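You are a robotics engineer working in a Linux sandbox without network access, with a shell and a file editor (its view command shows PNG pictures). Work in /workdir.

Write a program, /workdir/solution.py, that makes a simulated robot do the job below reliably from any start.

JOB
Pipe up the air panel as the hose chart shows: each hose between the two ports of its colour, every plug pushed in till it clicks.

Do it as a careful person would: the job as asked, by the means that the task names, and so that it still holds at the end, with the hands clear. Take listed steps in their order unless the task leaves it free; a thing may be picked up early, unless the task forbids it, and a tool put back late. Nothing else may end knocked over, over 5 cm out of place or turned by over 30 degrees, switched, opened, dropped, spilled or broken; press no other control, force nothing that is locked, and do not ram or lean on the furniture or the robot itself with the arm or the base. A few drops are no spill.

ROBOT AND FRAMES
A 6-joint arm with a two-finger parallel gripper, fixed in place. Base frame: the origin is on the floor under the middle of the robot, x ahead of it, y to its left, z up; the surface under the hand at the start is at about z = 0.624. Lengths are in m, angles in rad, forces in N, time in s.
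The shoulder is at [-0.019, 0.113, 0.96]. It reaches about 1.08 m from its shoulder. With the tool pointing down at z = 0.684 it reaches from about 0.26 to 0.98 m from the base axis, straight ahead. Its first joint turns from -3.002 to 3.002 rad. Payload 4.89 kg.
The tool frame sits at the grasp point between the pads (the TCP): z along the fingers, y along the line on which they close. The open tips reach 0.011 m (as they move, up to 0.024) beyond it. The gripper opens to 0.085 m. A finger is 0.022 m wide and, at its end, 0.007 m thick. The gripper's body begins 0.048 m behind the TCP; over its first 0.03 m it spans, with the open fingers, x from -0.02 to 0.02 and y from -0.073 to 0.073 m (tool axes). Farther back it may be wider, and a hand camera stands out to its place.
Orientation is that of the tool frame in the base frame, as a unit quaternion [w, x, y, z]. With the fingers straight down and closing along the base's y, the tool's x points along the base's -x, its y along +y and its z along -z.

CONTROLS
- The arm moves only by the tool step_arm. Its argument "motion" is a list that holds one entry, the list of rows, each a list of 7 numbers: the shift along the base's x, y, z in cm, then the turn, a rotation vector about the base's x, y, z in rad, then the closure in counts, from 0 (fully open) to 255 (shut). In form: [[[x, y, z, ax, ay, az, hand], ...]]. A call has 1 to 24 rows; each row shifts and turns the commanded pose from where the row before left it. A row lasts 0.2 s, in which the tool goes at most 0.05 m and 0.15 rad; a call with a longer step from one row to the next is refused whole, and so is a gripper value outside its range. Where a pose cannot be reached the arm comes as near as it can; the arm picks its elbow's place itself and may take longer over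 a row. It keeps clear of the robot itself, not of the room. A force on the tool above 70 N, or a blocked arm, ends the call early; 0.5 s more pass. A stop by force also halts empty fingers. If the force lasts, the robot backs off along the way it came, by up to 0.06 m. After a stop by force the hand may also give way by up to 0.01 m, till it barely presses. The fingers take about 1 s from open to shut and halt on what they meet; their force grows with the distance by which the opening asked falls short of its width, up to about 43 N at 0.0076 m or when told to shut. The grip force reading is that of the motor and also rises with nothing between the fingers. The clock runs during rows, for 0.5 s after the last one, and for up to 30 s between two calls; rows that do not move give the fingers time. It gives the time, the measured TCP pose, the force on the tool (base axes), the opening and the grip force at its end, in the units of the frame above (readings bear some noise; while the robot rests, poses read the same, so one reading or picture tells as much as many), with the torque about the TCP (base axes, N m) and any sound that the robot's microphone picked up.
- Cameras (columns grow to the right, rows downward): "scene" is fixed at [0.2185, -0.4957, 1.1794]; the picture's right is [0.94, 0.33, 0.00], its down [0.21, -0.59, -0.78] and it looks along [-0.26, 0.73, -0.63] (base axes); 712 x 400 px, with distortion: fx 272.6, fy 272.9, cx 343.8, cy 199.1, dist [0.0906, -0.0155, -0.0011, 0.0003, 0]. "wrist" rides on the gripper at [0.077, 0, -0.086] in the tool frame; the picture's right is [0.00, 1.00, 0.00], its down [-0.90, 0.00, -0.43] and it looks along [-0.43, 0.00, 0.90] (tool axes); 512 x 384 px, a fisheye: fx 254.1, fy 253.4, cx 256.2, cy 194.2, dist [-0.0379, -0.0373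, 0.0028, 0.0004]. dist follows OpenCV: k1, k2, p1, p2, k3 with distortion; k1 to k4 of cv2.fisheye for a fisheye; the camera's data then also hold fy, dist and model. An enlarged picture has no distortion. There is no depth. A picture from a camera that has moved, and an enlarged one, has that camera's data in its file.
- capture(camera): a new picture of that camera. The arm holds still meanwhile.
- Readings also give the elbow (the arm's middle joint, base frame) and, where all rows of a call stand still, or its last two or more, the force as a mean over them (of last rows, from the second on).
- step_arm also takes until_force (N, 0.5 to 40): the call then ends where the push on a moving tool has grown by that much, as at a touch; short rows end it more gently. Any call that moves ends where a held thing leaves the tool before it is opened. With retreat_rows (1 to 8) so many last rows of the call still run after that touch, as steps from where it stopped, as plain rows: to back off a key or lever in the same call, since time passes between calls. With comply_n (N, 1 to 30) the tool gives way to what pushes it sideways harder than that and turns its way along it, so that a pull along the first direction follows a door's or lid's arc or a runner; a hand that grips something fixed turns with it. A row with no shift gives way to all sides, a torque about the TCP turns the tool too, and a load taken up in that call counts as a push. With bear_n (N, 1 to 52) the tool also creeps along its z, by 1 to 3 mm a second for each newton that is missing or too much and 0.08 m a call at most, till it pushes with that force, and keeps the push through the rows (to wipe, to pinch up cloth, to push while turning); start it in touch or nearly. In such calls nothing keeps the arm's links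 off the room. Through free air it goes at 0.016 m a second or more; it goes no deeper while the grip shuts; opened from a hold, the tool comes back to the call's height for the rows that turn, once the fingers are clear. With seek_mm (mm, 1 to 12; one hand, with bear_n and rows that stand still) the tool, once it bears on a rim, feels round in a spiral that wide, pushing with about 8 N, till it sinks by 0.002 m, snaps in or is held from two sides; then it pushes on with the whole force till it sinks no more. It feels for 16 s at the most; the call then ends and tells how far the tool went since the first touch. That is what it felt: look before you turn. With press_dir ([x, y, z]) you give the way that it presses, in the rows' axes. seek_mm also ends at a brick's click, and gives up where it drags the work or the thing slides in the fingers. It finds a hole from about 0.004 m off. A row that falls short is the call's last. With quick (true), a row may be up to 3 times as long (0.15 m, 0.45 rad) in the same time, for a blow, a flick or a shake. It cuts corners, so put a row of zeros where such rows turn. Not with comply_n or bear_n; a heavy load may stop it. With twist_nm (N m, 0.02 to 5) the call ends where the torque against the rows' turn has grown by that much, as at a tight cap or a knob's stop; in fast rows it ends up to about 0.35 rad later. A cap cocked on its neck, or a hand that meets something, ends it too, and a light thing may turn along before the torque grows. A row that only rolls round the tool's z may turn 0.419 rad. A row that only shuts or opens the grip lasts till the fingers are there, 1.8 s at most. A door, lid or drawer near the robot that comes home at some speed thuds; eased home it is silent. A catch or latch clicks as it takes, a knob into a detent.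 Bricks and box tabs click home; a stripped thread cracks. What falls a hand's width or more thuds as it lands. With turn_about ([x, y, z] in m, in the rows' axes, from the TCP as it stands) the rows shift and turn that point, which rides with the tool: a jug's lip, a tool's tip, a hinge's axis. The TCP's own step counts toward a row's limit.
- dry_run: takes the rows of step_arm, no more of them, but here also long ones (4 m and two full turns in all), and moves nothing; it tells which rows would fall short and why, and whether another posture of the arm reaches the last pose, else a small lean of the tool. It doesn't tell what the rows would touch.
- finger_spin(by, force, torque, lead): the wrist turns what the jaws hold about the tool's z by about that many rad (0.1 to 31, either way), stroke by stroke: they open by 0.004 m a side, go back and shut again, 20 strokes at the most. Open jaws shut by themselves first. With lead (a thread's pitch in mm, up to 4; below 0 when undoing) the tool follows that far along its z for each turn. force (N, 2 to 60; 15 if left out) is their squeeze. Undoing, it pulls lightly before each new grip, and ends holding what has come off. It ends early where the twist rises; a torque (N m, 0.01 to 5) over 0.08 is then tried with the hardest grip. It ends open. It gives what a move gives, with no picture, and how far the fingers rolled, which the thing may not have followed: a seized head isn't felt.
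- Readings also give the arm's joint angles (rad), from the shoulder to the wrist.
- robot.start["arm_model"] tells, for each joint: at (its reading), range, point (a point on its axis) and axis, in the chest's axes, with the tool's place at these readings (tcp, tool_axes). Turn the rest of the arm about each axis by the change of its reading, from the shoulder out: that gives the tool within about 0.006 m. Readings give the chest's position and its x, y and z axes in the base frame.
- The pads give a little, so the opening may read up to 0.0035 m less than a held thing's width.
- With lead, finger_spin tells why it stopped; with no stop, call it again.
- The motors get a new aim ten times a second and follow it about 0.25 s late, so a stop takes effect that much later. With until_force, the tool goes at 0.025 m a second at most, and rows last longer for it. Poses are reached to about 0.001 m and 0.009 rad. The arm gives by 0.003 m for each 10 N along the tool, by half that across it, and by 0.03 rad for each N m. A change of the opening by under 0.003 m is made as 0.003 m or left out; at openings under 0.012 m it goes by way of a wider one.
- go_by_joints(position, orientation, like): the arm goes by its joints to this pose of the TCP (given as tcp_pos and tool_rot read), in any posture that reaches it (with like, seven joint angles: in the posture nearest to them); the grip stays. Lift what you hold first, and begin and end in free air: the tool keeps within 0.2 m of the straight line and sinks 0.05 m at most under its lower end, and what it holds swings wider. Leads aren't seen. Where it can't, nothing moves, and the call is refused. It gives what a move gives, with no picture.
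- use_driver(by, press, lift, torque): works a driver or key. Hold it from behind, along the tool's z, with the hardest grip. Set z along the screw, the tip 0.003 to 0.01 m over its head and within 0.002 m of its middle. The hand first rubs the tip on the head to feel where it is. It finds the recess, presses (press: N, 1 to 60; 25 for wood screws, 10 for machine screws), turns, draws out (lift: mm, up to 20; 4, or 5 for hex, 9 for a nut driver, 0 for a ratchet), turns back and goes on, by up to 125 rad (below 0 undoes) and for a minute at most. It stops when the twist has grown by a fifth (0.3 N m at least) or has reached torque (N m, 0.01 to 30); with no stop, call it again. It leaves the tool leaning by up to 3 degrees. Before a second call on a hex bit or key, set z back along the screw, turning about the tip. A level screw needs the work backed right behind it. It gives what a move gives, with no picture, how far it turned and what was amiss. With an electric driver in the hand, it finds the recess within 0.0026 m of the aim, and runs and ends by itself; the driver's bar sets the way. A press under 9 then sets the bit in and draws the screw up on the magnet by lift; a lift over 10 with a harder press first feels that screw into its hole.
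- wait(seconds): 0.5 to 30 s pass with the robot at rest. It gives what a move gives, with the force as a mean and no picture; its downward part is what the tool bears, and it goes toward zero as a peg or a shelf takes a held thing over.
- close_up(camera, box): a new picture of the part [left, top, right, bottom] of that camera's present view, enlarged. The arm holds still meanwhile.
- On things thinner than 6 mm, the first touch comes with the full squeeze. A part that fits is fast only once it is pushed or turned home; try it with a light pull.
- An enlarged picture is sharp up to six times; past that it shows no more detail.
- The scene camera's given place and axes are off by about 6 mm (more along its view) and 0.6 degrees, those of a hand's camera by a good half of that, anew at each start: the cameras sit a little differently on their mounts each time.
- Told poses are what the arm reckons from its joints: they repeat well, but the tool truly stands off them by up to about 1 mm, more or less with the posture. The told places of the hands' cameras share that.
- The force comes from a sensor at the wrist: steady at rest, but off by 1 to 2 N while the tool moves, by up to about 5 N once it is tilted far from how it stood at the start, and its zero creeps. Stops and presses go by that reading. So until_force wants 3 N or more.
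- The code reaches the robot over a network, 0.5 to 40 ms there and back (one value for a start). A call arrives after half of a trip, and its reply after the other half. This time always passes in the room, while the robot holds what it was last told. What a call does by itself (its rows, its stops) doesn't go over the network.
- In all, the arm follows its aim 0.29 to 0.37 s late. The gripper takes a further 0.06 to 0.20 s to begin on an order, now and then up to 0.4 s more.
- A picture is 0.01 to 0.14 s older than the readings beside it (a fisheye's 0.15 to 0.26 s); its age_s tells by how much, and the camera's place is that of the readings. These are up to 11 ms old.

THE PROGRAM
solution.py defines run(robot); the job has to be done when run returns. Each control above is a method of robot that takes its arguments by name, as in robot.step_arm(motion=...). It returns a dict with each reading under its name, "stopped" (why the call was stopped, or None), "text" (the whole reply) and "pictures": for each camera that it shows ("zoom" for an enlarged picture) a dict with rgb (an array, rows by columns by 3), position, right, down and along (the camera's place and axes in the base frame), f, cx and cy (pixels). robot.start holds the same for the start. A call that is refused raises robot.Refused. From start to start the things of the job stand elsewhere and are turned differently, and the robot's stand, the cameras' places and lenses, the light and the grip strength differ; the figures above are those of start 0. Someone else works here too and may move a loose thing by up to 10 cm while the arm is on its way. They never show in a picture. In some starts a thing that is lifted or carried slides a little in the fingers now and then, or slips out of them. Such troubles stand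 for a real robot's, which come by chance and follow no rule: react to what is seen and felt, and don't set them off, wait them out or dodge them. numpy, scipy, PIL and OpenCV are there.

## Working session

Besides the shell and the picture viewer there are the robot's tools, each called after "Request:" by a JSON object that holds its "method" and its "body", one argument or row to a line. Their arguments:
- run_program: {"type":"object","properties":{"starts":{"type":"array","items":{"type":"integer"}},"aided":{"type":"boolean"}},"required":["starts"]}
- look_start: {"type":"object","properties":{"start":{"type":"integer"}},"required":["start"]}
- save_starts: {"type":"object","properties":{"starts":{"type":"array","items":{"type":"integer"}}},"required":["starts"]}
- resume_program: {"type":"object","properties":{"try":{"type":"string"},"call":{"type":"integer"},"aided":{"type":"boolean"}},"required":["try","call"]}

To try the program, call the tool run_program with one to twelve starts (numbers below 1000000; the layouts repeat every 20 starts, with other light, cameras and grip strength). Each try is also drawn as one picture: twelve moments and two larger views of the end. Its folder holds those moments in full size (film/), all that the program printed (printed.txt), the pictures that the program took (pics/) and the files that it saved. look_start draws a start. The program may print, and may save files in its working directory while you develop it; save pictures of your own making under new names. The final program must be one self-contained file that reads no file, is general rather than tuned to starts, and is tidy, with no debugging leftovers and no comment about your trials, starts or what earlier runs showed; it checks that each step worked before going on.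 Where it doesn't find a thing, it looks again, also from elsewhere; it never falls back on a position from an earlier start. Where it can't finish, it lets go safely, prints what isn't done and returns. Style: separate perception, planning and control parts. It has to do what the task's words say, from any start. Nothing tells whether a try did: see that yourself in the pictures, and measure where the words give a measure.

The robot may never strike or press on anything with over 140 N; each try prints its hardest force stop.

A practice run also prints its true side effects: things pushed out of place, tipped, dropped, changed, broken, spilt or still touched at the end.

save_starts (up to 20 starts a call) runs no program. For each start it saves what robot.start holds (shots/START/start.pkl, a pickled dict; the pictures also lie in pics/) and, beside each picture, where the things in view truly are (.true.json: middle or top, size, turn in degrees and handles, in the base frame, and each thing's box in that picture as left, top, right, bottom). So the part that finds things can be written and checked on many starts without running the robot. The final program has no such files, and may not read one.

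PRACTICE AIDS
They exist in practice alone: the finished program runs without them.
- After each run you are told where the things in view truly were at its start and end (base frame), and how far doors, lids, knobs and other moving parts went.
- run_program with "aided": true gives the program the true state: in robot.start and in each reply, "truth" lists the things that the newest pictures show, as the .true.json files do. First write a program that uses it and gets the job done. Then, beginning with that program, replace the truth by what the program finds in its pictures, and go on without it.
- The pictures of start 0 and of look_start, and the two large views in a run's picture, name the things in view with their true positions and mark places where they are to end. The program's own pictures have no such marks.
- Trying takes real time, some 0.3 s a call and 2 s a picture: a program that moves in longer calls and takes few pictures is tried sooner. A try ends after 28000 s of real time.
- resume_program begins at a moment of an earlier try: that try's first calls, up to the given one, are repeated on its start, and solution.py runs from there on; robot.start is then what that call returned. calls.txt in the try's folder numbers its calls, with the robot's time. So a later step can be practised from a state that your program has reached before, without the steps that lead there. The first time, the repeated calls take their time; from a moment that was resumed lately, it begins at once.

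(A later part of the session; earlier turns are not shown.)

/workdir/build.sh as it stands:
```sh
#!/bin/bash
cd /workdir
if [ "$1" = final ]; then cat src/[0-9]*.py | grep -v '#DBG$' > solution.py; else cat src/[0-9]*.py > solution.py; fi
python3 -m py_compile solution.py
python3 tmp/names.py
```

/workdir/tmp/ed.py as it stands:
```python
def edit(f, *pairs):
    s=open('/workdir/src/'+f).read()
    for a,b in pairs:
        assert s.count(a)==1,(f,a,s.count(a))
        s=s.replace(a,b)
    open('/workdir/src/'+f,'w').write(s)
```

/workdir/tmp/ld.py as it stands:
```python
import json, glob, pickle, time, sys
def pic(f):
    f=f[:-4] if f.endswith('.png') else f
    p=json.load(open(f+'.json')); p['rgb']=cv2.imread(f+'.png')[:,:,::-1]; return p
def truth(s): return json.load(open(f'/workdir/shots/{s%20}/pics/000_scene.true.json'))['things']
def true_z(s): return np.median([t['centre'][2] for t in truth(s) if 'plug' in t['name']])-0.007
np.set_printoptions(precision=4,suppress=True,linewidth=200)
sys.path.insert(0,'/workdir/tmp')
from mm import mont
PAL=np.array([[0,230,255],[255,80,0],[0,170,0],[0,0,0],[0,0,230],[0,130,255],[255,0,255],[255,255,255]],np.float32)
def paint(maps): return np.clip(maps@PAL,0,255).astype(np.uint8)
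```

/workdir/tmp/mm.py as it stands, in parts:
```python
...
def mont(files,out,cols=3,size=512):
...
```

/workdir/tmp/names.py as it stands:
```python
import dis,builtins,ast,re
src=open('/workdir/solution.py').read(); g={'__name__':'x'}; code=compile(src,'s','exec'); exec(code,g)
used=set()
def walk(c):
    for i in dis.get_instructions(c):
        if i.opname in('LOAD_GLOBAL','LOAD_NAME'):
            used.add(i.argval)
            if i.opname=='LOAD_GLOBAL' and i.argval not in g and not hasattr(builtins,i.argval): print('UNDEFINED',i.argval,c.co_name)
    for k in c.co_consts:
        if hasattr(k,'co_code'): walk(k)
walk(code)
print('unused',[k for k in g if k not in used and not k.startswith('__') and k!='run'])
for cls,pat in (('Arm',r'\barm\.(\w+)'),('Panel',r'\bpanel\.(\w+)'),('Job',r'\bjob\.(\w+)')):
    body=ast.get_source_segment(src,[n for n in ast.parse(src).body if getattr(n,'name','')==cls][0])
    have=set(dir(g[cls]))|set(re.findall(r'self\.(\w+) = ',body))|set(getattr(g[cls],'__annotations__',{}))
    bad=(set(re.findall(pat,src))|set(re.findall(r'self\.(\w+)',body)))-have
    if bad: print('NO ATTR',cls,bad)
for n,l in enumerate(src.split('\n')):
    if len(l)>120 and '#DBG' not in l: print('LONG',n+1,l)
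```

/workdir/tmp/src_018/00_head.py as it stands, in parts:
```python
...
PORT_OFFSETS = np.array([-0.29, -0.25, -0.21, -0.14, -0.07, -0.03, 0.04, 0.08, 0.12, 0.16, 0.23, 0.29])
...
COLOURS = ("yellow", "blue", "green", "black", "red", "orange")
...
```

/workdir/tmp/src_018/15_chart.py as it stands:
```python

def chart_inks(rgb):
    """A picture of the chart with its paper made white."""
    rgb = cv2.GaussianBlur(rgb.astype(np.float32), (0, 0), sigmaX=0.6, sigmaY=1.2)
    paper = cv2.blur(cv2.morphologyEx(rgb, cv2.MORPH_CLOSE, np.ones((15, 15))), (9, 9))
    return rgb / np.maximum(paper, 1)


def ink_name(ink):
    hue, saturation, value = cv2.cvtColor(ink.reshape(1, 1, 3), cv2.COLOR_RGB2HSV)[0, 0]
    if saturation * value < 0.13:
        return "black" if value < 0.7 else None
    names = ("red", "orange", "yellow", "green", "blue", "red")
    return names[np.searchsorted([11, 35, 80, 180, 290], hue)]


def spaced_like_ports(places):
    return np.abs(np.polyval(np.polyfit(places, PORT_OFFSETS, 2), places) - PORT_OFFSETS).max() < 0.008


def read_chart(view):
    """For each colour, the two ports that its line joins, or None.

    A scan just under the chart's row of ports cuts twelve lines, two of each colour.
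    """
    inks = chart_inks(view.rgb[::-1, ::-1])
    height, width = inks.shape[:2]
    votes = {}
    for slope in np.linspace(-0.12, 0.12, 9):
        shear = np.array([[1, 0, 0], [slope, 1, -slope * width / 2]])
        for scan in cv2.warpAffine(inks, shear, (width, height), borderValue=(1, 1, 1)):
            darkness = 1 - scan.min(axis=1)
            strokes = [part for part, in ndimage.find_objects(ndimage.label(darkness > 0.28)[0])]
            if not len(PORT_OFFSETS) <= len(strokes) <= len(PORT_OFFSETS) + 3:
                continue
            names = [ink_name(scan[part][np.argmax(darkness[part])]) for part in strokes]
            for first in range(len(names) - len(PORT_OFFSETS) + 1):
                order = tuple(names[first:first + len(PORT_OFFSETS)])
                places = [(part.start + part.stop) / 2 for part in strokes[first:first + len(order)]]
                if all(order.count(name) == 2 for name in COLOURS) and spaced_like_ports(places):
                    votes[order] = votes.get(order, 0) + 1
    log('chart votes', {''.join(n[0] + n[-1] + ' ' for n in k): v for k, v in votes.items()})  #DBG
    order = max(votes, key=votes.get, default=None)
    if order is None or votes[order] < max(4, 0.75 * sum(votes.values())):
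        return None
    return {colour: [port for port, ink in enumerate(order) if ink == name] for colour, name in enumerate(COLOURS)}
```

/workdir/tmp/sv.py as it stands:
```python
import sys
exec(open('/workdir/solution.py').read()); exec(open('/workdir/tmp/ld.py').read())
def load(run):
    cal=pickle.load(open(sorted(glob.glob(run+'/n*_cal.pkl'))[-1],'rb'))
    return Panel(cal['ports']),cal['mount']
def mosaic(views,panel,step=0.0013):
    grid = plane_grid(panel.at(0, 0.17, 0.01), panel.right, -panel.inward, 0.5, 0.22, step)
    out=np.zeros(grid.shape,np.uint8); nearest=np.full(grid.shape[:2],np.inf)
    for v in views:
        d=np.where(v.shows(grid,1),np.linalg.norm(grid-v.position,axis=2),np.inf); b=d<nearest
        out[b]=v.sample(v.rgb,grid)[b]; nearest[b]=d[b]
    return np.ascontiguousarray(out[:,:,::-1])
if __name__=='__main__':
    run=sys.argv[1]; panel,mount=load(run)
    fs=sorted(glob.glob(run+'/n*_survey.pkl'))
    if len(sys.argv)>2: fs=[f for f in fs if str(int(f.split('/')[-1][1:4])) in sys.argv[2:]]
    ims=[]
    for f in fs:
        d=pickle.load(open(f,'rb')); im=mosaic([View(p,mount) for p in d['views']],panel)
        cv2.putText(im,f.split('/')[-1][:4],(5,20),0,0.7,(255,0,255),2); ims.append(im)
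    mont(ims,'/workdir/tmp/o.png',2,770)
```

Request:
{"method": "run_program", "body": {
  "starts": [100,101,102,103,104,105,106,107,108,109]
}}

```text
start 100: the program ran to its end; ended at 1174 s after 616 calls; force stops 0; side effects: none; picture: runs/021_start100/film.png
truly, at the start (base frame, m): yellow hose middle [0.205, 0.537, 0.625]; yellow plug middle [0.31, 0.625, 0.628], turned -64.0 degrees; yellow plug middle [0.339, 0.567, 0.628], turned -64.0 degrees; blue hose middle [0.323, 0.455, 0.625]; blue plug middle [0.41, 0.561, 0.628], turned -53.0 degrees; blue plug middle [0.448, 0.51, 0.628], turned -53.0 degrees; green hose middle [0.396, 0.385, 0.625]; green plug middle [0.495, 0.48, 0.628], turned -59.0 degrees; green plug middle [0.528, 0.425, 0.628], turned -59.0 degrees; black hose middle [0.52, 0.284, 0.625]; black plug middle [0.592, 0.4, 0.628], turned -45.0 degrees; black plug middle [0.637, 0.355, 0.628], turned -45.0 degrees; red hose middle [0.617, 0.193, 0.627]; red plug middle [0.686, 0.308, 0.628], turned -44.0 degrees; red plug middle [0.719, 0.281, 0.628], turned -36.0 degrees; orange hose middle [0.602, 0.124, 0.626]
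truly, at the end (base frame, m): yellow hose middle [0.509, 0.352, 0.645]; yellow plug middle [0.552, 0.488, 0.666], turned -40.0 degrees; yellow plug middle [0.635, 0.416, 0.666], turned -41.0 degrees; blue hose middle [0.434, 0.434, 0.646]; blue plug middle [0.415, 0.605, 0.666], turned -39.0 degrees; blue plug middle [0.604, 0.442, 0.666], turned -42.0 degrees; green hose middle [0.659, 0.223, 0.648]; green plug middle [0.696, 0.364, 0.666], turned -40.0 degrees; green plug middle [0.794, 0.279, 0.666], turned -41.0 degrees; black hose middle [0.325, 0.512, 0.646]; black plug middle [0.355, 0.657, 0.666], turned -40.0 degrees; black plug middle [0.468, 0.559, 0.666], turned -41.0 degrees; red hose middle [0.622, 0.255, 0.645]; red plug middle [0.665, 0.39, 0.666], turned -40.0 degrees; red plug middle [0.748, 0.318, 0.666], turned -41.0 degrees; orange hose middle [0.37, 0.476, 0.651]
Done: every plug clicked into its port and is seen there.

start 101: the program ran to its end; ended at 1144 s after 632 calls; force stops 0; side effects: none; picture: runs/021_start101/film.png
truly, at the start (base frame, m): yellow hose middle [0.141, 0.69, 0.631]; yellow plug middle [0.221, 0.802, 0.634], turned -49.0 degrees; yellow plug middle [0.263, 0.754, 0.634], turned -49.0 degrees; blue hose middle [0.273, 0.534, 0.631]; blue plug middle [0.281, 0.67, 0.634], turned -17.0 degrees; blue plug middle [0.342, 0.652, 0.634], turned -17.0 degrees; green hose middle [0.327, 0.534, 0.634]; green plug middle [0.393, 0.648, 0.635], turned 157.0 degrees; green plug middle [0.445, 0.581, 0.634], turned 105.0 degrees; black hose middle [0.445, 0.418, 0.631]; black plug middle [0.493, 0.538, 0.634], turned -39.0 degrees; black plug middle [0.535, 0.525, 0.634], turned -29.0 degrees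; red hose middle [0.558, 0.371, 0.632]; red plug middle [0.575, 0.505, 0.634], turned -21.0 degrees; red plug middle [0.626, 0.49, 0.634], turned -17.0 degrees; orange hose middle [0.599, 0.33, 0.632]
truly, at the end (base frame, m): yellow hose middle [0.438, 0.537, 0.651]; yellow plug middle [0.484, 0.672, 0.672], turned -42.0 degrees; yellow plug middle [0.565, 0.598, 0.672], turned -42.0 degrees; blue hose middle [0.365, 0.621, 0.652]; blue plug middle [0.35, 0.792, 0.672], turned -41.0 degrees; blue plug middle [0.535, 0.625, 0.672], turned -44.0 degrees; green hose middle [0.584, 0.405, 0.655]; green plug middle [0.721, 0.457, 0.672], turned 137.0 degrees; green plug middle [0.625, 0.544, 0.672], turned 138.0 degrees; black hose middle [0.26, 0.7, 0.652]; black plug middle [0.291, 0.846, 0.672], turned -42.0 degrees; black plug middle [0.402, 0.746, 0.672], turned -42.0 degrees; red hose middle [0.548, 0.438, 0.65]; red plug middle [0.595, 0.571, 0.672], turned -42.0 degrees; red plug middle [0.676, 0.498, 0.672], turned -42.0 degrees; orange hose middle [0.302, 0.665, 0.654]
Done: every plug clicked into its port and is seen there.

start 102: the program ran to its end; ended at 39 s after 34 calls; force stops 0; side effects: none; picture: runs/021_start102/film.png
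truly, at the start (base frame, m): yellow hose middle [0.278, 0.707, 0.633]; yellow plug middle [0.385, 0.793, 0.636], turned -65.0 degrees; yellow plug middle [0.412, 0.735, 0.636], turned -65.0 degrees; blue hose middle [0.421, 0.507, 0.634]; blue plug middle [0.418, 0.645, 0.636], turned -13.0 degrees; blue plug middle [0.477, 0.629, 0.636], turned -10.0 degrees; green hose middle [0.478, 0.452, 0.634]; green plug middle [0.516, 0.572, 0.636], turned -34.0 degrees; green plug middle [0.566, 0.566, 0.636], turned -28.0 degrees; black hose middle [0.559, 0.415, 0.633]; black plug middle [0.622, 0.537, 0.636], turned -41.0 degrees; black plug middle [0.67, 0.494, 0.636], turned -41.0 degrees; red hose middle [0.616, 0.328, 0.634]; red plug middle [0.698, 0.433, 0.636], turned -48.0 degrees; red plug middle [0.709, 0.419, 0.636], turned -36.0 degrees; orange hose middle [0.693, 0.303, 0.635]
truly, at the end (base frame, m): yellow hose middle [0.278, 0.707, 0.633]; yellow plug middle [0.385, 0.793, 0.636], turned -65.0 degrees; yellow plug middle [0.412, 0.735, 0.636], turned -65.0 degrees; blue hose middle [0.421, 0.507, 0.634]; blue plug middle [0.418, 0.645, 0.636], turned -13.0 degrees; blue plug middle [0.477, 0.629, 0.636], turned -10.0 degrees; green hose middle [0.478, 0.452, 0.634]; green plug middle [0.516, 0.572, 0.636], turned -34.0 degrees; green plug middle [0.566, 0.566, 0.636], turned -28.0 degrees; black hose middle [0.559, 0.415, 0.633]; black plug middle [0.622, 0.537, 0.636], turned -41.0 degrees; black plug middle [0.67, 0.494, 0.636], turned -41.0 degrees; red hose middle [0.616, 0.328, 0.634]; red plug middle [0.698, 0.433, 0.636], turned -48.0 degrees; red plug middle [0.709, 0.419, 0.636], turned -36.0 degrees; orange hose middle [0.693, 0.303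, 0.635]
Not done: the chart could not be read, so no hose is plugged in.

start 103: the program ran to its end; ended at 1255 s after 673 calls; force stops 0; side effects: none; picture: runs/021_start103/film.png
truly, at the start (base frame, m): yellow hose middle [0.201, 0.594, 0.623]; yellow plug middle [0.213, 0.726, 0.626], turned -11.0 degrees; yellow plug middle [0.275, 0.714, 0.626], turned -11.0 degrees; blue hose middle [0.239, 0.511, 0.623]; blue plug middle [0.271, 0.644, 0.626], turned -27.0 degrees; blue plug middle [0.328, 0.615, 0.626], turned -27.0 degrees; green hose middle [0.352, 0.45, 0.625]; green plug middle [0.413, 0.576, 0.626], turned -39.0 degrees; green plug middle [0.455, 0.532, 0.626], turned -35.0 degrees; black hose middle [0.396, 0.39, 0.625]; black plug middle [0.482, 0.491, 0.626], turned -57.0 degrees; black plug middle [0.528, 0.444, 0.626], turned -56.0 degrees; red hose middle [0.493, 0.258, 0.623]; red plug middle [0.531, 0.39, 0.626], turned -29.0 degrees; red plug middle [0.587, 0.358, 0.626], turned -29.0 degrees; orange hose middle [0.621, 0.232, 0.623]
truly, at the end (base frame, m): yellow hose middle [0.443, 0.459, 0.643]; yellow plug middle [0.495, 0.585, 0.664], turned -41.0 degrees; yellow plug middle [0.578, 0.513, 0.664], turned -41.0 degrees; blue hose middle [0.377, 0.532, 0.644]; blue plug middle [0.36, 0.703, 0.664], turned -40.0 degrees; blue plug middle [0.548, 0.539, 0.664], turned -43.0 degrees; green hose middle [0.602, 0.319, 0.647]; green plug middle [0.639, 0.46, 0.664], turned -40.0 degrees; green plug middle [0.736, 0.375, 0.664], turned -43.0 degrees; black hose middle [0.272, 0.609, 0.646]; black plug middle [0.299, 0.756, 0.664], turned -41.0 degrees; black plug middle [0.412, 0.657, 0.664],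 turned -41.0 degrees; red hose middle [0.565, 0.352, 0.643]; red plug middle [0.608, 0.487, 0.664], turned -41.0 degrees; red plug middle [0.691, 0.415, 0.664], turned -41.0 degrees; orange hose middle [0.315, 0.574, 0.644]
Done: every plug clicked into its port and is seen there.

start 104: the program ran to its end; ended at 1194 s after 634 calls; force stops 0; side effects: none; picture: runs/021_start104/film.png
truly, at the start (base frame, m): yellow hose middle [0.099, 0.594, 0.619]; yellow plug middle [0.207, 0.679, 0.622], turned -65.0 degrees; yellow plug middle [0.234, 0.621, 0.622], turned -65.0 degrees; blue hose middle [0.223, 0.449, 0.621]; blue plug middle [0.324, 0.547, 0.622], turned -61.0 degrees; blue plug middle [0.366, 0.455, 0.623], turned -74.0 degrees; green hose middle [0.317, 0.433, 0.619]; green plug middle [0.384, 0.554, 0.622], turned -43.0 degrees; green plug middle [0.437, 0.502, 0.622], turned -46.0 degrees; black hose middle [0.431, 0.319, 0.621]; black plug middle [0.447, 0.455, 0.622], turned -20.0 degrees; black plug middle [0.512, 0.432, 0.622], turned -23.0 degrees; red hose middle [0.409, 0.298, 0.624]; red plug middle [0.512, 0.375, 0.623], turned 131.0 degrees; red plug middle [0.54, 0.314, 0.623], turned 95.0 degrees; orange hose middle [0.567, 0.19, 0.619]
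truly, at the end (base frame, m): yellow hose middle [0.437, 0.425, 0.64]; yellow plug middle [0.493, 0.555, 0.66], turned -46.0 degrees; yellow plug middle [0.568, 0.476, 0.66], turned -47.0 degrees; blue hose middle [0.37, 0.515, 0.643]; blue plug middle [0.541, 0.505, 0.661], turned 132.0 degrees; blue plug middle [0.37, 0.686, 0.66], turned 135.0 degrees; green hose middle [0.573, 0.281, 0.642]; green plug middle [0.624, 0.417, 0.66], turned -46.0 degrees; green plug middle [0.713, 0.323, 0.661], turned -47.0 degrees; black hose middle [0.27, 0.617, 0.68]; black plug middle [0.315, 0.745, 0.661], turned -47.0 degrees; black plug middle [0.417, 0.636, 0.661], turned -48.0 degrees; red hose middle [0.54, 0.316, 0.639]; red plug middle [0.596, 0.446, 0.66], turned -46.0 degrees; red plug middle [0.671, 0.367, 0.66], turned -47.0 degrees; orange hose middle [0.312, 0.563, 0.641]
Done: every plug clicked into its port and is seen there.

start 105: the program ran to its end; ended at 1234 s after 691 calls; force stops 0; side effects: none; picture: runs/021_start105/film.png
truly, at the start (base frame, m): yellow hose middle [0.274, 0.516, 0.619]; yellow plug middle [0.283, 0.652, 0.622], turned -21.0 degrees; yellow plug middle [0.346, 0.635, 0.622], turned -17.0 degrees; blue hose middle [0.295, 0.41, 0.62]; blue plug middle [0.367, 0.521, 0.622], turned 153.0 degrees; blue plug middle [0.403, 0.475, 0.624], turned 113.0 degrees; green hose middle [0.406, 0.309, 0.622]; green plug middle [0.43, 0.438, 0.622], turned -22.0 degrees; green plug middle [0.445, 0.437, 0.622], turned -6.0 degrees; black hose middle [0.436, 0.259, 0.62]; black plug middle [0.523, 0.359, 0.622], turned 143.0 degrees; black plug middle [0.563, 0.279, 0.624], turned 92.0 degrees; red hose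 middle [0.505, 0.185, 0.619]; red plug middle [0.602, 0.282, 0.622], turned -59.0 degrees; red plug middle [0.636, 0.227, 0.622], turned -59.0 degrees; orange hose middle [0.522, 0.081, 0.619]
truly, at the end (base frame, m): yellow hose middle [0.476, 0.34, 0.639]; yellow plug middle [0.543, 0.466, 0.66], turned -51.0 degrees; yellow plug middle [0.611, 0.38, 0.66], turned -52.0 degrees; blue hose middle [0.416, 0.436, 0.642]; blue plug middle [0.586, 0.411, 0.66], turned 127.0 degrees; blue plug middle [0.431, 0.606, 0.66], turned 130.0 degrees; green hose middle [0.599, 0.187, 0.64]; green plug middle [0.661, 0.317, 0.66], turned -51.0 degrees; green plug middle [0.742, 0.215, 0.66], turned -52.0 degrees; black hose middle [0.327, 0.53, 0.643]; black plug middle [0.474, 0.552, 0.66], turned 128.0 degrees; black plug middle [0.381, 0.669, 0.66], turned 129.0 degrees; red hose middle [0.567, 0.225, 0.639]; red plug middle [0.636, 0.348, 0.66], turned -51.0 degrees; red plug middle [0.704, 0.262, 0.66], turned -52.0 degrees; orange hose middle [0.363, 0.488, 0.639]
Done: every plug clicked into its port and is seen there.

start 106: the program ran to its end; ended at 1412 s after 756 calls; force stops 0; side effects: none; picture: runs/021_start106/film.png
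truly, at the start (base frame, m): yellow hose middle [0.256, 0.495, 0.62]; yellow plug middle [0.338, 0.605, 0.623], turned -50.0 degrees; yellow plug middle [0.379, 0.556, 0.623], turned -50.0 degrees; blue hose middle [0.339, 0.274, 0.62]; blue plug middle [0.399, 0.404, 0.623], turned -40.0 degrees; blue plug middle [0.474, 0.322, 0.623], turned -56.0 degrees; green hose middle [0.43, 0.298, 0.621]; green plug middle [0.466, 0.431, 0.623], turned -30.0 degrees; green plug middle [0.534, 0.392, 0.623], turned -34.0 degrees; black hose middle [0.487, 0.256, 0.623]; black plug middle [0.59, 0.338, 0.624], turned 142.0 degrees; black plug middle [0.567, 0.367, 0.623], turned 133.0 degrees; red hose middle [0.541, 0.173, 0.62]; red plug middle [0.656, 0.231, 0.623], turned -79.0 degrees; red plug middle [0.674, 0.205, 0.623], turned -65.0 degrees; orange hose middle [0.731, -0.009, 0.62]
truly, at the end (base frame, m): yellow hose middle [0.516, 0.282, 0.642]; yellow plug middle [0.571, 0.414, 0.661], turned -46.0 degrees; yellow plug middle [0.648, 0.335, 0.661], turned -47.0 degrees; blue hose middle [0.449, 0.371, 0.64]; blue plug middle [0.446, 0.543, 0.661], turned -45.0 degrees; blue plug middle [0.62, 0.364, 0.661], turned -48.0 degrees; green hose middle [0.654, 0.141, 0.643]; green plug middle [0.703, 0.277, 0.661], turned -46.0 degrees; green plug middle [0.793, 0.184, 0.661], turned -47.0 degrees; black hose middle [0.351, 0.457, 0.644]; black plug middle [0.495, 0.493, 0.661], turned 134.0 degrees; black plug middle [0.391, 0.601, 0.661], turned 134.0 degrees; red hose middle [0.621, 0.175, 0.64]; red plug middle [0.676, 0.306, 0.661], turned -46.0 degrees; red plug middle [0.752, 0.227, 0.661], turned -46.0 degrees; orange hose middle [0.391, 0.418, 0.641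]
Done: every plug clicked into its port and is seen there.

start 107: the program ran to its end; ended at 1365 s after 768 calls; force stops 0; side effects: none; picture: runs/021_start107/film.png
truly, at the start (base frame, m): yellow hose middle [0.165, 0.563, 0.616]; yellow plug middle [0.169, 0.7, 0.619], turned -15.0 degrees; yellow plug middle [0.231, 0.684, 0.619], turned -15.0 degrees; blue hose middle [0.198, 0.486, 0.619]; blue plug middle [0.264, 0.592, 0.621], turned 157.0 degrees; blue plug middle [0.307, 0.562, 0.619], turned 119.0 degrees; green hose middle [0.297, 0.41, 0.616]; green plug middle [0.38, 0.517, 0.619], turned -50.0 degrees; green plug middle [0.416, 0.477, 0.619], turned -50.0 degrees; black hose middle [0.383, 0.379, 0.616]; black plug middle [0.477, 0.478, 0.619], turned -58.0 degrees; black plug middle [0.512, 0.424, 0.619], turned -57.0 degrees; red hose middle [0.504, 0.266, 0.618]; red plug middle [0.573, 0.388, 0.619], turned -41.0 degrees; red plug middle [0.612, 0.343, 0.62], turned -39.0 degrees; orange hose middle [0.501, 0.17, 0.619]
truly, at the end (base frame, m): yellow hose middle [0.456, 0.4, 0.637]; yellow plug middle [0.494, 0.537, 0.657], turned -38.0 degrees; yellow plug middle [0.58, 0.469, 0.657], turned -39.0 degrees; blue hose middle [0.376, 0.48, 0.638]; blue plug middle [0.548, 0.494, 0.657], turned 140.0 degrees; blue plug middle [0.353, 0.649, 0.657], turned 143.0 degrees; green hose middle [0.612, 0.278, 0.637]; green plug middle [0.642, 0.419, 0.657], turned -38.0 degrees; green plug middle [0.744, 0.338, 0.657], turned -39.0 degrees; black hose middle [0.27, 0.55, 0.638]; black plug middle [0.29, 0.698, 0.657], turned -38.0 degrees; black plug middle [0.407, 0.606, 0.657], turned -39.0 degrees;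 red hose middle [0.571, 0.309, 0.643]; red plug middle [0.697, 0.376, 0.657], turned 142.0 degrees; red plug middle [0.611, 0.444, 0.657], turned 142.0 degrees; orange hose middle [0.311, 0.52, 0.638]
Done: every plug clicked into its port and is seen there.

start 108: the program ran to its end; ended at 1428 s after 768 calls; force stops 0; side effects: none; picture: runs/021_start108/film.png
truly, at the start (base frame, m): yellow hose middle [0.139, 0.565, 0.624]; yellow plug middle [0.249, 0.647, 0.627], turned -67.0 degrees; yellow plug middle [0.274, 0.588, 0.627], turned -67.0 degrees; blue hose middle [0.219, 0.46, 0.624]; blue plug middle [0.309, 0.563, 0.627], turned -55.0 degrees; blue plug middle [0.346, 0.511, 0.627], turned -55.0 degrees; green hose middle [0.344, 0.344, 0.626]; green plug middle [0.412, 0.466, 0.627], turned -41.0 degrees; green plug middle [0.447, 0.426, 0.627], turned -36.0 degrees; black hose middle [0.407, 0.304, 0.625]; black plug middle [0.495, 0.404, 0.627], turned -55.0 degrees; black plug middle [0.536, 0.359, 0.627], turned -55.0 degrees; red hose middle [0.499, 0.184, 0.624]; red plug middle [0.574, 0.299, 0.627], turned -47.0 degrees; red plug middle [0.618, 0.252, 0.627], turned -47.0 degrees; orange hose middle [0.627, 0.086, 0.624]
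truly, at the end (base frame, m): yellow hose middle [0.429, 0.386, 0.652]; yellow plug middle [0.492, 0.514, 0.665], turned -48.0 degrees; yellow plug middle [0.565, 0.432, 0.665], turned -49.0 degrees; blue hose middle [0.371, 0.474, 0.647]; blue plug middle [0.373, 0.649, 0.665], turned -47.0 degrees; blue plug middle [0.538, 0.462, 0.665], turned -50.0 degrees; green hose middle [0.558, 0.248, 0.646]; green plug middle [0.618, 0.372, 0.665], turned -49.0 degrees; green plug middle [0.703, 0.274, 0.665], turned -47.0 degrees; black hose middle [0.274, 0.568, 0.645]; black plug middle [0.32, 0.71, 0.665], turned -48.0 degrees; black plug middle [0.419, 0.597, 0.665], turned -49.0 degrees; red hose middle [0.53, 0.274, 0.644]; red plug middle [0.591, 0.402, 0.665], turned -48.0 degrees; red plug middle [0.664, 0.32, 0.665], turned -49.0 degrees; orange hose middle [0.312, 0.528, 0.645]
Done: every plug clicked into its port and is seen there.

start 109: the program ran to its end; ended at 1434 s after 760 calls; force stops 0; side effects: none; picture: runs/021_start109/film.png
truly, at the start (base frame, m): yellow hose middle [0.182, 0.558, 0.628]; yellow plug middle [0.23, 0.688, 0.628], turned -32.0 degrees; yellow plug middle [0.279, 0.653, 0.628], turned -33.0 degrees; blue hose middle [0.23, 0.605, 0.625]; blue plug middle [0.287, 0.735, 0.628], turned -35.0 degrees; blue plug middle [0.326, 0.692, 0.628], turned -30.0 degrees; green hose middle [0.26, 0.566, 0.629]; green plug middle [0.381, 0.62, 0.628], turned -78.0 degrees; green plug middle [0.391, 0.596, 0.628], turned -66.0 degrees; black hose middle [0.44, 0.383, 0.628]; black plug middle [0.459, 0.522, 0.628], turned -18.0 degrees; black plug middle [0.498, 0.499, 0.629], turned -13.0 degrees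; red hose middle [0.49, 0.343, 0.628]; red plug middle [0.554, 0.458, 0.628], turned -42.0 degrees; red plug middle [0.581, 0.441, 0.629], turned -30.0 degrees; orange hose middle [0.512, 0.316, 0.629]
truly, at the end (base frame, m): yellow hose middle [0.433, 0.497, 0.646]; yellow plug middle [0.47, 0.635, 0.666], turned -38.0 degrees; yellow plug middle [0.556, 0.566, 0.666], turned -39.0 degrees; blue hose middle [0.354, 0.577, 0.645]; blue plug middle [0.329, 0.746, 0.666], turned -37.0 degrees; blue plug middle [0.524, 0.591, 0.666], turned -40.0 degrees; green hose middle [0.589, 0.374, 0.647]; green plug middle [0.619, 0.517, 0.666], turned -38.0 degrees; green plug middle [0.72, 0.436, 0.666], turned -39.0 degrees; black hose middle [0.246, 0.648, 0.648]; black plug middle [0.266, 0.796, 0.667], turned -38.0 degrees; black plug middle [0.384, 0.703, 0.666], turned -39.0 degrees; red hose middle [0.552, 0.404, 0.645]; red plug middle [0.587, 0.541, 0.666], turned -38.0 degrees; red plug middle [0.673, 0.473, 0.666], turned -39.0 degrees; orange hose middle [0.29, 0.616, 0.646]
Done: every plug clicked into its port and is seen there.
```

```bash
cd /workdir && ls runs/021_start102/pics | grep png | tr '\n' ' '; cat > tmp/z.py <<'E'
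exec(open('/workdir/tmp/sv.py').read().split("if __name__")[0])
fs=sorted(glob.glob('runs/021_start102/pics/*zoom.png'))[-6:]
print([cv2.imread(f).shape for f in fs])
mont([cv2.imread(f)[::-1,::-1].copy() for f in fs[:2]],'tmp/o.png',2,640)
E
python3 tmp/z.py
```

```text
000_scene.png 000_wrist.png 002_wrist.png 004_zoom.png 007_zoom.png 009_zoom.png 011_zoom.png 014_zoom.png 016_zoom.png 018_zoom.png 021_zoom.png 023_zoom.png 025_zoom.png 028_zoom.png 030_zoom.png 032_zoom.png 035_zoom.png 037_zoom.png 039_zoom.png [(512, 512, 3), (512, 512, 3), (512, 512, 3), (512, 512, 3), (512, 512, 3), (512, 512, 3)]
```

View /workdir/tmp/o.png

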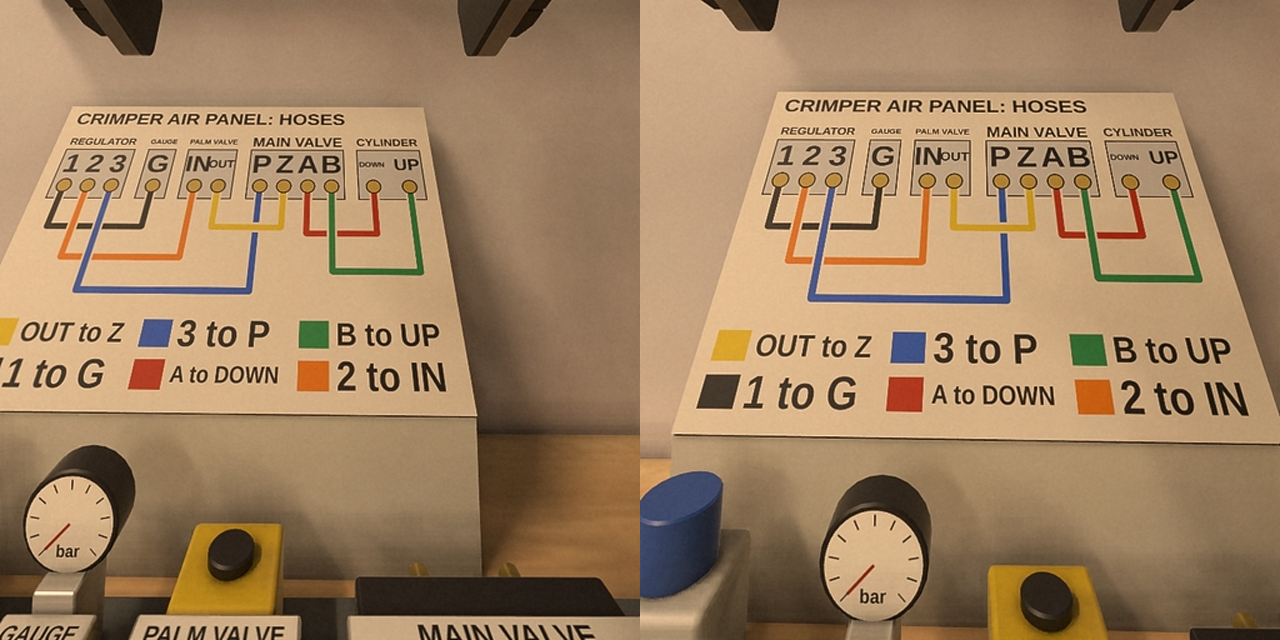

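```bash
cd /workdir && cat > tmp/ch.py <<'E'
exec(open('/workdir/tmp/sv.py').read().split("if __name__")[0])
import json,types
def chart_pics():
    out=[]
    for run in sorted(glob.glob('runs/*')):
        for f in sorted(glob.glob(run+'/pics/0[2-4]?_zoom.png')):
            try: j=json.load(open(f[:-4]+'.json'))
            except Exception: continue
            a=j.get('along') or j.get('axes',[[0]*3]*3)[2]
            if abs(a[2])<0.3: out.append(f)
    return out
def rgb_of(f): return np.ascontiguousarray(cv2.imread(f)[...,::-1])
E
cat > tmp/z.py <<'E'
exec(open('/workdir/tmp/ch.py').read())
F=chart_pics(); print(len(F))
seen=set(); R=[]
for f in F:
    k=f.split('start')[1].split('/')[0]
    if k in seen and k!='102': continue
    seen.add(k)
    inks=chart_inks(rgb_of(f)[::-1,::-1]); H=[]; n12=0
    for slope in np.linspace(-0.12, 0.12, 9):
        for scan in cv2.warpAffine(inks, np.array([[1, 0, 0], [slope, 1, -slope * 256]]), (512,512), borderValue=(1, 1, 1)):
            d=1-scan.min(axis=1); st=[p for p, in ndimage.find_objects(ndimage.label(d>0.28)[0])]
            if 12<=len(st)<=15:
                for i in range(len(st)-11):
                    if spaced_like_ports([(p.start+p.stop)/2 for p in st[i:i+12]]):
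                        h=cv2.cvtColor(np.array([[scan[p][d[p].argmax()] for p in st[i:i+12]]]),cv2.COLOR_RGB2HSV)[0]
                        if 150<h[2,0]<290: H.append(h)
    if not H: print(f,'none'); continue
    H=np.array(H); H[...,0]=(H[...,0]+60)%360-60; m=np.median(H,axis=0)
    R.append([len(H),*m[[8,1,5,9,2],0],*(m[:,1]*m[:,2])[[0,9,2,5]],m[0,2]])
    if k=='102': print(np.round(R[-1],2))
np.set_printoptions(suppress=True,linewidth=200); print(len(R),'n, hue red orange yellow green blue, chroma black green blue yellow, v black'); print(np.percentile(R[:],[0,5,20,50,80,95,100],axis=0).round(2))
E
ls runs/021_start102/pics | head -4; python3 tmp/z.py
```

```text
000_scene.json
000_scene.png
000_wrist.json
000_wrist.png
87
runs/009_start0/pics/028_zoom.png none
[ 74.    11.44  28.98  52.53 137.67 225.47   0.05   0.32   0.43   0.61   0.37]
[ 82.    11.12  29.16  52.86 138.53 225.07   0.07   0.33   0.48   0.69   0.35]
runs/021_start102/pics/032_zoom.png none
[ 92.    11.39  28.14  52.56 139.94 224.98   0.05   0.34   0.48   0.67   0.36]
runs/021_start102/pics/037_zoom.png none
[ 61.    12.73  28.81  52.06 131.05 226.66   0.08   0.27   0.36   0.57   0.37]
61 n, hue red orange yellow green blue, chroma black green blue yellow, v black
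[[ 61.    -4.45  19.46  47.64 127.82 217.94   0.     0.24   0.36   0.48   0.29]
 [ 71.    -3.68  20.61  48.32 130.11 219.01   0.01   0.29   0.45   0.56   0.31]
 [ 74.    -1.39  21.97  49.14 132.42 220.42   0.01   0.31   0.49   0.59   0.32]
 [ 83.     1.91  23.89  50.15 135.89 222.1    0.01   0.34   0.54   0.65   0.34]
 [133.     5.45  26.75  51.63 138.53 223.58   0.02   0.37   0.57   0.69   0.36]
 [143.    11.12  28.98  52.76 141.78 225.07   0.05   0.38   0.6    0.73   0.38]
 [145.    12.73  29.59  53.72 142.78 226.66   0.08   0.44   0.65   0.83   0.4 ]]
```

```bash
cd /workdir && python3 - <<'E'
exec(open('/workdir/tmp/ed.py').read())
s=open('src/15_chart.py').read()
old=s[s.index('def ink_name'):s.index('def spaced_like_ports')]
edit('15_chart.py',(old,'''def ink_names(inks):
    """The colours of twelve lines, named by their order of hue, or None if they are not two of each."""
    hue, saturation, value = cv2.cvtColor(np.array([inks]), cv2.COLOR_RGB2HSV)[0].T
    hue = (hue + 60) % 360 - 60
    hue[np.argsort(value + 2 * saturation * value)[:2]] = INK_HUES["black"]
    pairs = np.sort(hue).reshape(-1, 2)
    if np.abs(pairs.T - list(INK_HUES.values())).max() > 25 or (pairs[1:, 0] - pairs[:-1, 1]).min() < 6:
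        return None
    return tuple(list(INK_HUES)[rank // 2] for rank in hue.argsort().argsort())


'''),
('''def chart_inks(rgb):''','''# The hues of the chart's lines in degrees; black has none and is put last.
INK_HUES = {"red": 3, "orange": 24, "yellow": 50, "green": 135, "blue": 222, "black": 360}


def chart_inks(rgb):'''),
('''            names = [ink_name(scan[part][np.argmax(darkness[part])]) for part in strokes]
            for first in range(len(names) - len(PORT_OFFSETS) + 1):
                order = tuple(names[first:first + len(PORT_OFFSETS)])
                places = [(part.start + part.stop) / 2 for part in strokes[first:first + len(order)]]
                if all(order.count(name) == 2 for name in COLOURS) and spaced_like_ports(places):
''','''            for first in range(len(strokes) - len(PORT_OFFSETS) + 1):
                lines = strokes[first:first + len(PORT_OFFSETS)]
                order = ink_names([scan[line][np.argmax(darkness[line])] for line in lines])
                if order and spaced_like_ports([(line.start + line.stop) / 2 for line in lines]):
'''))
E
./build.sh; grep -n DBG src/15_chart.py; cat > tmp/z.py <<'E'
exec(open('/workdir/tmp/ch.py').read())
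from collections import Counter
last=[None]
def log(*a): last[0]=a
true={3:[0,3],5:[1,4],1:[2,6],0:[5,7],4:[8,10],2:[9,11]}
rng=np.random.default_rng(0); C=Counter(); seen=set()
for f in chart_pics():
    k=f.split('start')[1].split('/')[0]
    if k in seen and k!='102': continue
    seen.add(k); im=rgb_of(f)
    r=read_chart(types.SimpleNamespace(rgb=im)); C['plain',r==true,r is None]+=1
    if r!=true: print(f,r,last[0])
    a=(im/255.)**rng.uniform(0.7,1.3)*rng.uniform(0.75,1.15,3)*rng.uniform(0.6,1.2)
    a=cv2.GaussianBlur(a,(0,0),rng.uniform(0.3,1.3))+rng.normal(0,0.015,a.shape)
    r=read_chart(types.SimpleNamespace(rgb=(a.clip(0,1)*255).astype(np.uint8))); C['aug',r==true,r is None]+=1
print(C)
E
python3 tmp/z.py; ls shots | wc -l; ls shots | sort -n | tail -1; ls shots/0 shots/0/pics; head -c 700 shots/0/pics/*wrist.true.json
```

```text
unused []
49:    log('chart votes', {''.join(n[0] + n[-1] + ' ' for n in k): v for k, v in votes.items()})  #DBG
runs/009_start0/pics/028_zoom.png None ('chart votes', {})
runs/021_start102/pics/032_zoom.png None ('chart votes', {})
runs/021_start102/pics/037_zoom.png None ('chart votes', {})
Counter({('plain', True, False): 61, ('aug', True, False): 61, ('plain', False, True): 3, ('aug', False, True): 3})
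20
19
shots/0:
pics
start.pkl

shots/0/pics:
000_scene.json
000_scene.png
000_scene.true.json
000_wrist.json
000_wrist.png
000_wrist.true.json
{"time_s": 0.0, "things": [{"name": "yellow hose", "centre": [0.205, 0.537, 0.628], "corners": [[0.131, 0.48, 0.627], [0.318, 0.557, 0.631], [0.289, 0.614, 0.631], [0.112, 0.519, 0.627]], "top_z": 0.631, "box": [341, 11, 420, 146]}, {"name": "yellow plug", "centre": [0.31, 0.625, 0.631], "size": [0.014, 0.014, 0.039], "yaw": -64.0, "tilt": 90, "foot_top_z": [0.624, 0.638], "box": [414, 127, 425, 152]}, {"name": "yellow plug", "centre": [0.339, 0.567, 0.631], "size": [0.014, 0.014, 0.039], "yaw": -64.0, "tilt": 90, "foot_top_z": [0.624, 0.638], "box": [386, 141, 398, 166]}, {"name": "blue hose", "centre": [0.323, 0.455, 0.628], "corners": [[0.274, 0.386, 0.627], [0.43, 0.496, 0.631], [0.391, 
```

Request:
{"method": "save_starts", "body": {
  "starts": [1000,1001,1002,1003,1004,1005,1006,1007,1008,1009,1010,1011,1012,1013,1014,1015,1016,1017,1018,102]
}}

```text
shots/1000: start.pkl, pics/000_scene.true.json, pics/000_wrist.true.json
shots/1001: start.pkl, pics/000_scene.true.json, pics/000_wrist.true.json
shots/1002: start.pkl, pics/000_scene.true.json, pics/000_wrist.true.json
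shots/1003: start.pkl, pics/000_scene.true.json, pics/000_wrist.true.json
shots/1004: start.pkl, pics/000_scene.true.json, pics/000_wrist.true.json
shots/1005: start.pkl, pics/000_scene.true.json, pics/000_wrist.true.json
shots/1006: start.pkl, pics/000_scene.true.json, pics/000_wrist.true.json
shots/1007: start.pkl, pics/000_scene.true.json, pics/000_wrist.true.json
shots/1008: start.pkl, pics/000_scene.true.json, pics/000_wrist.true.json
shots/1009: start.pkl, pics/000_scene.true.json, pics/000_wrist.true.json
shots/1010: start.pkl, pics/000_scene.true.json, pics/000_wrist.true.json
shots/1011: start.pkl, pics/000_scene.true.json, pics/000_wrist.true.json
shots/1012: start.pkl, pics/000_scene.true.json, pics/000_wrist.true.json
shots/1013: start.pkl, pics/000_scene.true.json, pics/000_wrist.true.json
shots/1014: start.pkl, pics/000_scene.true.json, pics/000_wrist.true.json
shots/1015: start.pkl, pics/000_scene.true.json, pics/000_wrist.true.json
shots/1016: start.pkl, pics/000_scene.true.json, pics/000_wrist.true.json
shots/1017: start.pkl, pics/000_scene.true.json, pics/000_wrist.true.json
shots/1018: start.pkl, pics/000_scene.true.json, pics/000_wrist.true.json
shots/102: start.pkl, pics/000_scene.true.json, pics/000_wrist.true.json
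```

Request:
{"method": "save_starts", "body": {
  "starts": [1020,1021,1022,1023,1024,1025,1026,1027,1028,1029,1030,1031,1032,1033,1034,1035,1036,1037,1038,1039]
}}

```text
shots/1020: start.pkl, pics/000_scene.true.json, pics/000_wrist.true.json
shots/1021: start.pkl, pics/000_scene.true.json, pics/000_wrist.true.json
shots/1022: start.pkl, pics/000_scene.true.json, pics/000_wrist.true.json
shots/1023: start.pkl, pics/000_scene.true.json, pics/000_wrist.true.json
shots/1024: start.pkl, pics/000_scene.true.json, pics/000_wrist.true.json
shots/1025: start.pkl, pics/000_scene.true.json, pics/000_wrist.true.json
shots/1026: start.pkl, pics/000_scene.true.json, pics/000_wrist.true.json
shots/1027: start.pkl, pics/000_scene.true.json, pics/000_wrist.true.json
shots/1028: start.pkl, pics/000_scene.true.json, pics/000_wrist.true.json
shots/1029: start.pkl, pics/000_scene.true.json, pics/000_wrist.true.json
shots/1030: start.pkl, pics/000_scene.true.json, pics/000_wrist.true.json
shots/1031: start.pkl, pics/000_scene.true.json, pics/000_wrist.true.json
shots/1032: start.pkl, pics/000_scene.true.json, pics/000_wrist.true.json
shots/1033: start.pkl, pics/000_scene.true.json, pics/000_wrist.true.json
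shots/1034: start.pkl, pics/000_scene.true.json, pics/000_wrist.true.json
shots/1035: start.pkl, pics/000_scene.true.json, pics/000_wrist.true.json
shots/1036: start.pkl, pics/000_scene.true.json, pics/000_wrist.true.json
shots/1037: start.pkl, pics/000_scene.true.json, pics/000_wrist.true.json
shots/1038: start.pkl, pics/000_scene.true.json, pics/000_wrist.true.json
shots/1039: start.pkl, pics/000_scene.true.json, pics/000_wrist.true.json
```

Request:
{"method": "save_starts", "body": {
  "starts": [1040,1041,1042,1043,1044,1045,1046,1047,1048,1049,1050,1051,1052,1053,1054,1055,1056,1057,1058,1059]
}}

```text
shots/1040: start.pkl, pics/000_scene.true.json, pics/000_wrist.true.json
shots/1041: start.pkl, pics/000_scene.true.json, pics/000_wrist.true.json
shots/1042: start.pkl, pics/000_scene.true.json, pics/000_wrist.true.json
shots/1043: start.pkl, pics/000_scene.true.json, pics/000_wrist.true.json
shots/1044: start.pkl, pics/000_scene.true.json, pics/000_wrist.true.json
shots/1045: start.pkl, pics/000_scene.true.json, pics/000_wrist.true.json
shots/1046: start.pkl, pics/000_scene.true.json, pics/000_wrist.true.json
shots/1047: start.pkl, pics/000_scene.true.json, pics/000_wrist.true.json
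shots/1048: start.pkl, pics/000_scene.true.json, pics/000_wrist.true.json
shots/1049: start.pkl, pics/000_scene.true.json, pics/000_wrist.true.json
shots/1050: start.pkl, pics/000_scene.true.json, pics/000_wrist.true.json
shots/1051: start.pkl, pics/000_scene.true.json, pics/000_wrist.true.json
shots/1052: start.pkl, pics/000_scene.true.json, pics/000_wrist.true.json
shots/1053: start.pkl, pics/000_scene.true.json, pics/000_wrist.true.json
shots/1054: start.pkl, pics/000_scene.true.json, pics/000_wrist.true.json
shots/1055: start.pkl, pics/000_scene.true.json, pics/000_wrist.true.json
shots/1056: start.pkl, pics/000_scene.true.json, pics/000_wrist.true.json
shots/1057: start.pkl, pics/000_scene.true.json, pics/000_wrist.true.json
shots/1058: start.pkl, pics/000_scene.true.json, pics/000_wrist.true.json
shots/1059: start.pkl, pics/000_scene.true.json, pics/000_wrist.true.json
```

Request:
{"method": "save_starts", "body": {
  "starts": [1060,1061,1062,1063,1064,1065,1066,1067,1068,1069,1070,1071,1072,1073,1074,1075,1076,1077,1078,1079]
}}

```text
shots/1060: start.pkl, pics/000_scene.true.json, pics/000_wrist.true.json
shots/1061: start.pkl, pics/000_scene.true.json, pics/000_wrist.true.json
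shots/1062: start.pkl, pics/000_scene.true.json, pics/000_wrist.true.json
shots/1063: start.pkl, pics/000_scene.true.json, pics/000_wrist.true.json
shots/1064: start.pkl, pics/000_scene.true.json, pics/000_wrist.true.json
shots/1065: start.pkl, pics/000_scene.true.json, pics/000_wrist.true.json
shots/1066: start.pkl, pics/000_scene.true.json, pics/000_wrist.true.json
shots/1067: start.pkl, pics/000_scene.true.json, pics/000_wrist.true.json
shots/1068: start.pkl, pics/000_scene.true.json, pics/000_wrist.true.json
shots/1069: start.pkl, pics/000_scene.true.json, pics/000_wrist.true.json
shots/1070: start.pkl, pics/000_scene.true.json, pics/000_wrist.true.json
shots/1071: start.pkl, pics/000_scene.true.json, pics/000_wrist.true.json
shots/1072: start.pkl, pics/000_scene.true.json, pics/000_wrist.true.json
shots/1073: start.pkl, pics/000_scene.true.json, pics/000_wrist.true.json
shots/1074: start.pkl, pics/000_scene.true.json, pics/000_wrist.true.json
shots/1075: start.pkl, pics/000_scene.true.json, pics/000_wrist.true.json
shots/1076: start.pkl, pics/000_scene.true.json, pics/000_wrist.true.json
shots/1077: start.pkl, pics/000_scene.true.json, pics/000_wrist.true.json
shots/1078: start.pkl, pics/000_scene.true.json, pics/000_wrist.true.json
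shots/1079: start.pkl, pics/000_scene.true.json, pics/000_wrist.true.json
```

Request:
{"method": "save_starts", "body": {
  "starts": [1080,1081,1082,1083,1084,1085,1086,1087,1088,1089,1090,1091,1092,1093,1094,1095,1096,1097,1098,1099]
}}

```text
shots/1080: start.pkl, pics/000_scene.true.json, pics/000_wrist.true.json
shots/1081: start.pkl, pics/000_scene.true.json, pics/000_wrist.true.json
shots/1082: start.pkl, pics/000_scene.true.json, pics/000_wrist.true.json
shots/1083: start.pkl, pics/000_scene.true.json, pics/000_wrist.true.json
shots/1084: start.pkl, pics/000_scene.true.json, pics/000_wrist.true.json
shots/1085: start.pkl, pics/000_scene.true.json, pics/000_wrist.true.json
shots/1086: start.pkl, pics/000_scene.true.json, pics/000_wrist.true.json
shots/1087: start.pkl, pics/000_scene.true.json, pics/000_wrist.true.json
shots/1088: start.pkl, pics/000_scene.true.json, pics/000_wrist.true.json
shots/1089: start.pkl, pics/000_scene.true.json, pics/000_wrist.true.json
shots/1090: start.pkl, pics/000_scene.true.json, pics/000_wrist.true.json
shots/1091: start.pkl, pics/000_scene.true.json, pics/000_wrist.true.json
shots/1092: start.pkl, pics/000_scene.true.json, pics/000_wrist.true.json
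shots/1093: start.pkl, pics/000_scene.true.json, pics/000_wrist.true.json
shots/1094: start.pkl, pics/000_scene.true.json, pics/000_wrist.true.json
shots/1095: start.pkl, pics/000_scene.true.json, pics/000_wrist.true.json
shots/1096: start.pkl, pics/000_scene.true.json, pics/000_wrist.true.json
shots/1097: start.pkl, pics/000_scene.true.json, pics/000_wrist.true.json
shots/1098: start.pkl, pics/000_scene.true.json, pics/000_wrist.true.json
shots/1099: start.pkl, pics/000_scene.true.json, pics/000_wrist.true.json
```

Request:
{"method": "save_starts", "body": {
  "starts": [1100,1101,1102,1103,1104,1105,1106,1107,1108,1109,1110,1111,1112,1113,1114,1115,1116,1117,1118,1119]
}}

```text
shots/1100: start.pkl, pics/000_scene.true.json, pics/000_wrist.true.json
shots/1101: start.pkl, pics/000_scene.true.json, pics/000_wrist.true.json
shots/1102: start.pkl, pics/000_scene.true.json, pics/000_wrist.true.json
shots/1103: start.pkl, pics/000_scene.true.json, pics/000_wrist.true.json
shots/1104: start.pkl, pics/000_scene.true.json, pics/000_wrist.true.json
shots/1105: start.pkl, pics/000_scene.true.json, pics/000_wrist.true.json
shots/1106: start.pkl, pics/000_scene.true.json, pics/000_wrist.true.json
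shots/1107: start.pkl, pics/000_scene.true.json, pics/000_wrist.true.json
shots/1108: start.pkl, pics/000_scene.true.json, pics/000_wrist.true.json
shots/1109: start.pkl, pics/000_scene.true.json, pics/000_wrist.true.json
shots/1110: start.pkl, pics/000_scene.true.json, pics/000_wrist.true.json
shots/1111: start.pkl, pics/000_scene.true.json, pics/000_wrist.true.json
shots/1112: start.pkl, pics/000_scene.true.json, pics/000_wrist.true.json
shots/1113: start.pkl, pics/000_scene.true.json, pics/000_wrist.true.json
shots/1114: start.pkl, pics/000_scene.true.json, pics/000_wrist.true.json
shots/1115: start.pkl, pics/000_scene.true.json, pics/000_wrist.true.json
shots/1116: start.pkl, pics/000_scene.true.json, pics/000_wrist.true.json
shots/1117: start.pkl, pics/000_scene.true.json, pics/000_wrist.true.json
shots/1118: start.pkl, pics/000_scene.true.json, pics/000_wrist.true.json
shots/1119: start.pkl, pics/000_scene.true.json, pics/000_wrist.true.json
```

Request:
{"method": "save_starts", "body": {
  "starts": [1120,1121,1122,1123,1124,1125,1126,1127,1128,1129,1130,1131,1132,1133,1134,1135,1136,1137,1138,1139]
}}

```text
shots/1120: start.pkl, pics/000_scene.true.json, pics/000_wrist.true.json
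shots/1121: start.pkl, pics/000_scene.true.json, pics/000_wrist.true.json
shots/1122: start.pkl, pics/000_scene.true.json, pics/000_wrist.true.json
shots/1123: start.pkl, pics/000_scene.true.json, pics/000_wrist.true.json
shots/1124: start.pkl, pics/000_scene.true.json, pics/000_wrist.true.json
shots/1125: start.pkl, pics/000_scene.true.json, pics/000_wrist.true.json
shots/1126: start.pkl, pics/000_scene.true.json, pics/000_wrist.true.json
shots/1127: start.pkl, pics/000_scene.true.json, pics/000_wrist.true.json
shots/1128: start.pkl, pics/000_scene.true.json, pics/000_wrist.true.json
shots/1129: start.pkl, pics/000_scene.true.json, pics/000_wrist.true.json
shots/1130: start.pkl, pics/000_scene.true.json, pics/000_wrist.true.json
shots/1131: start.pkl, pics/000_scene.true.json, pics/000_wrist.true.json
shots/1132: start.pkl, pics/000_scene.true.json, pics/000_wrist.true.json
shots/1133: start.pkl, pics/000_scene.true.json, pics/000_wrist.true.json
shots/1134: start.pkl, pics/000_scene.true.json, pics/000_wrist.true.json
shots/1135: start.pkl, pics/000_scene.true.json, pics/000_wrist.true.json
shots/1136: start.pkl, pics/000_scene.true.json, pics/000_wrist.true.json
shots/1137: start.pkl, pics/000_scene.true.json, pics/000_wrist.true.json
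shots/1138: start.pkl, pics/000_scene.true.json, pics/000_wrist.true.json
shots/1139: start.pkl, pics/000_scene.true.json, pics/000_wrist.true.json
```

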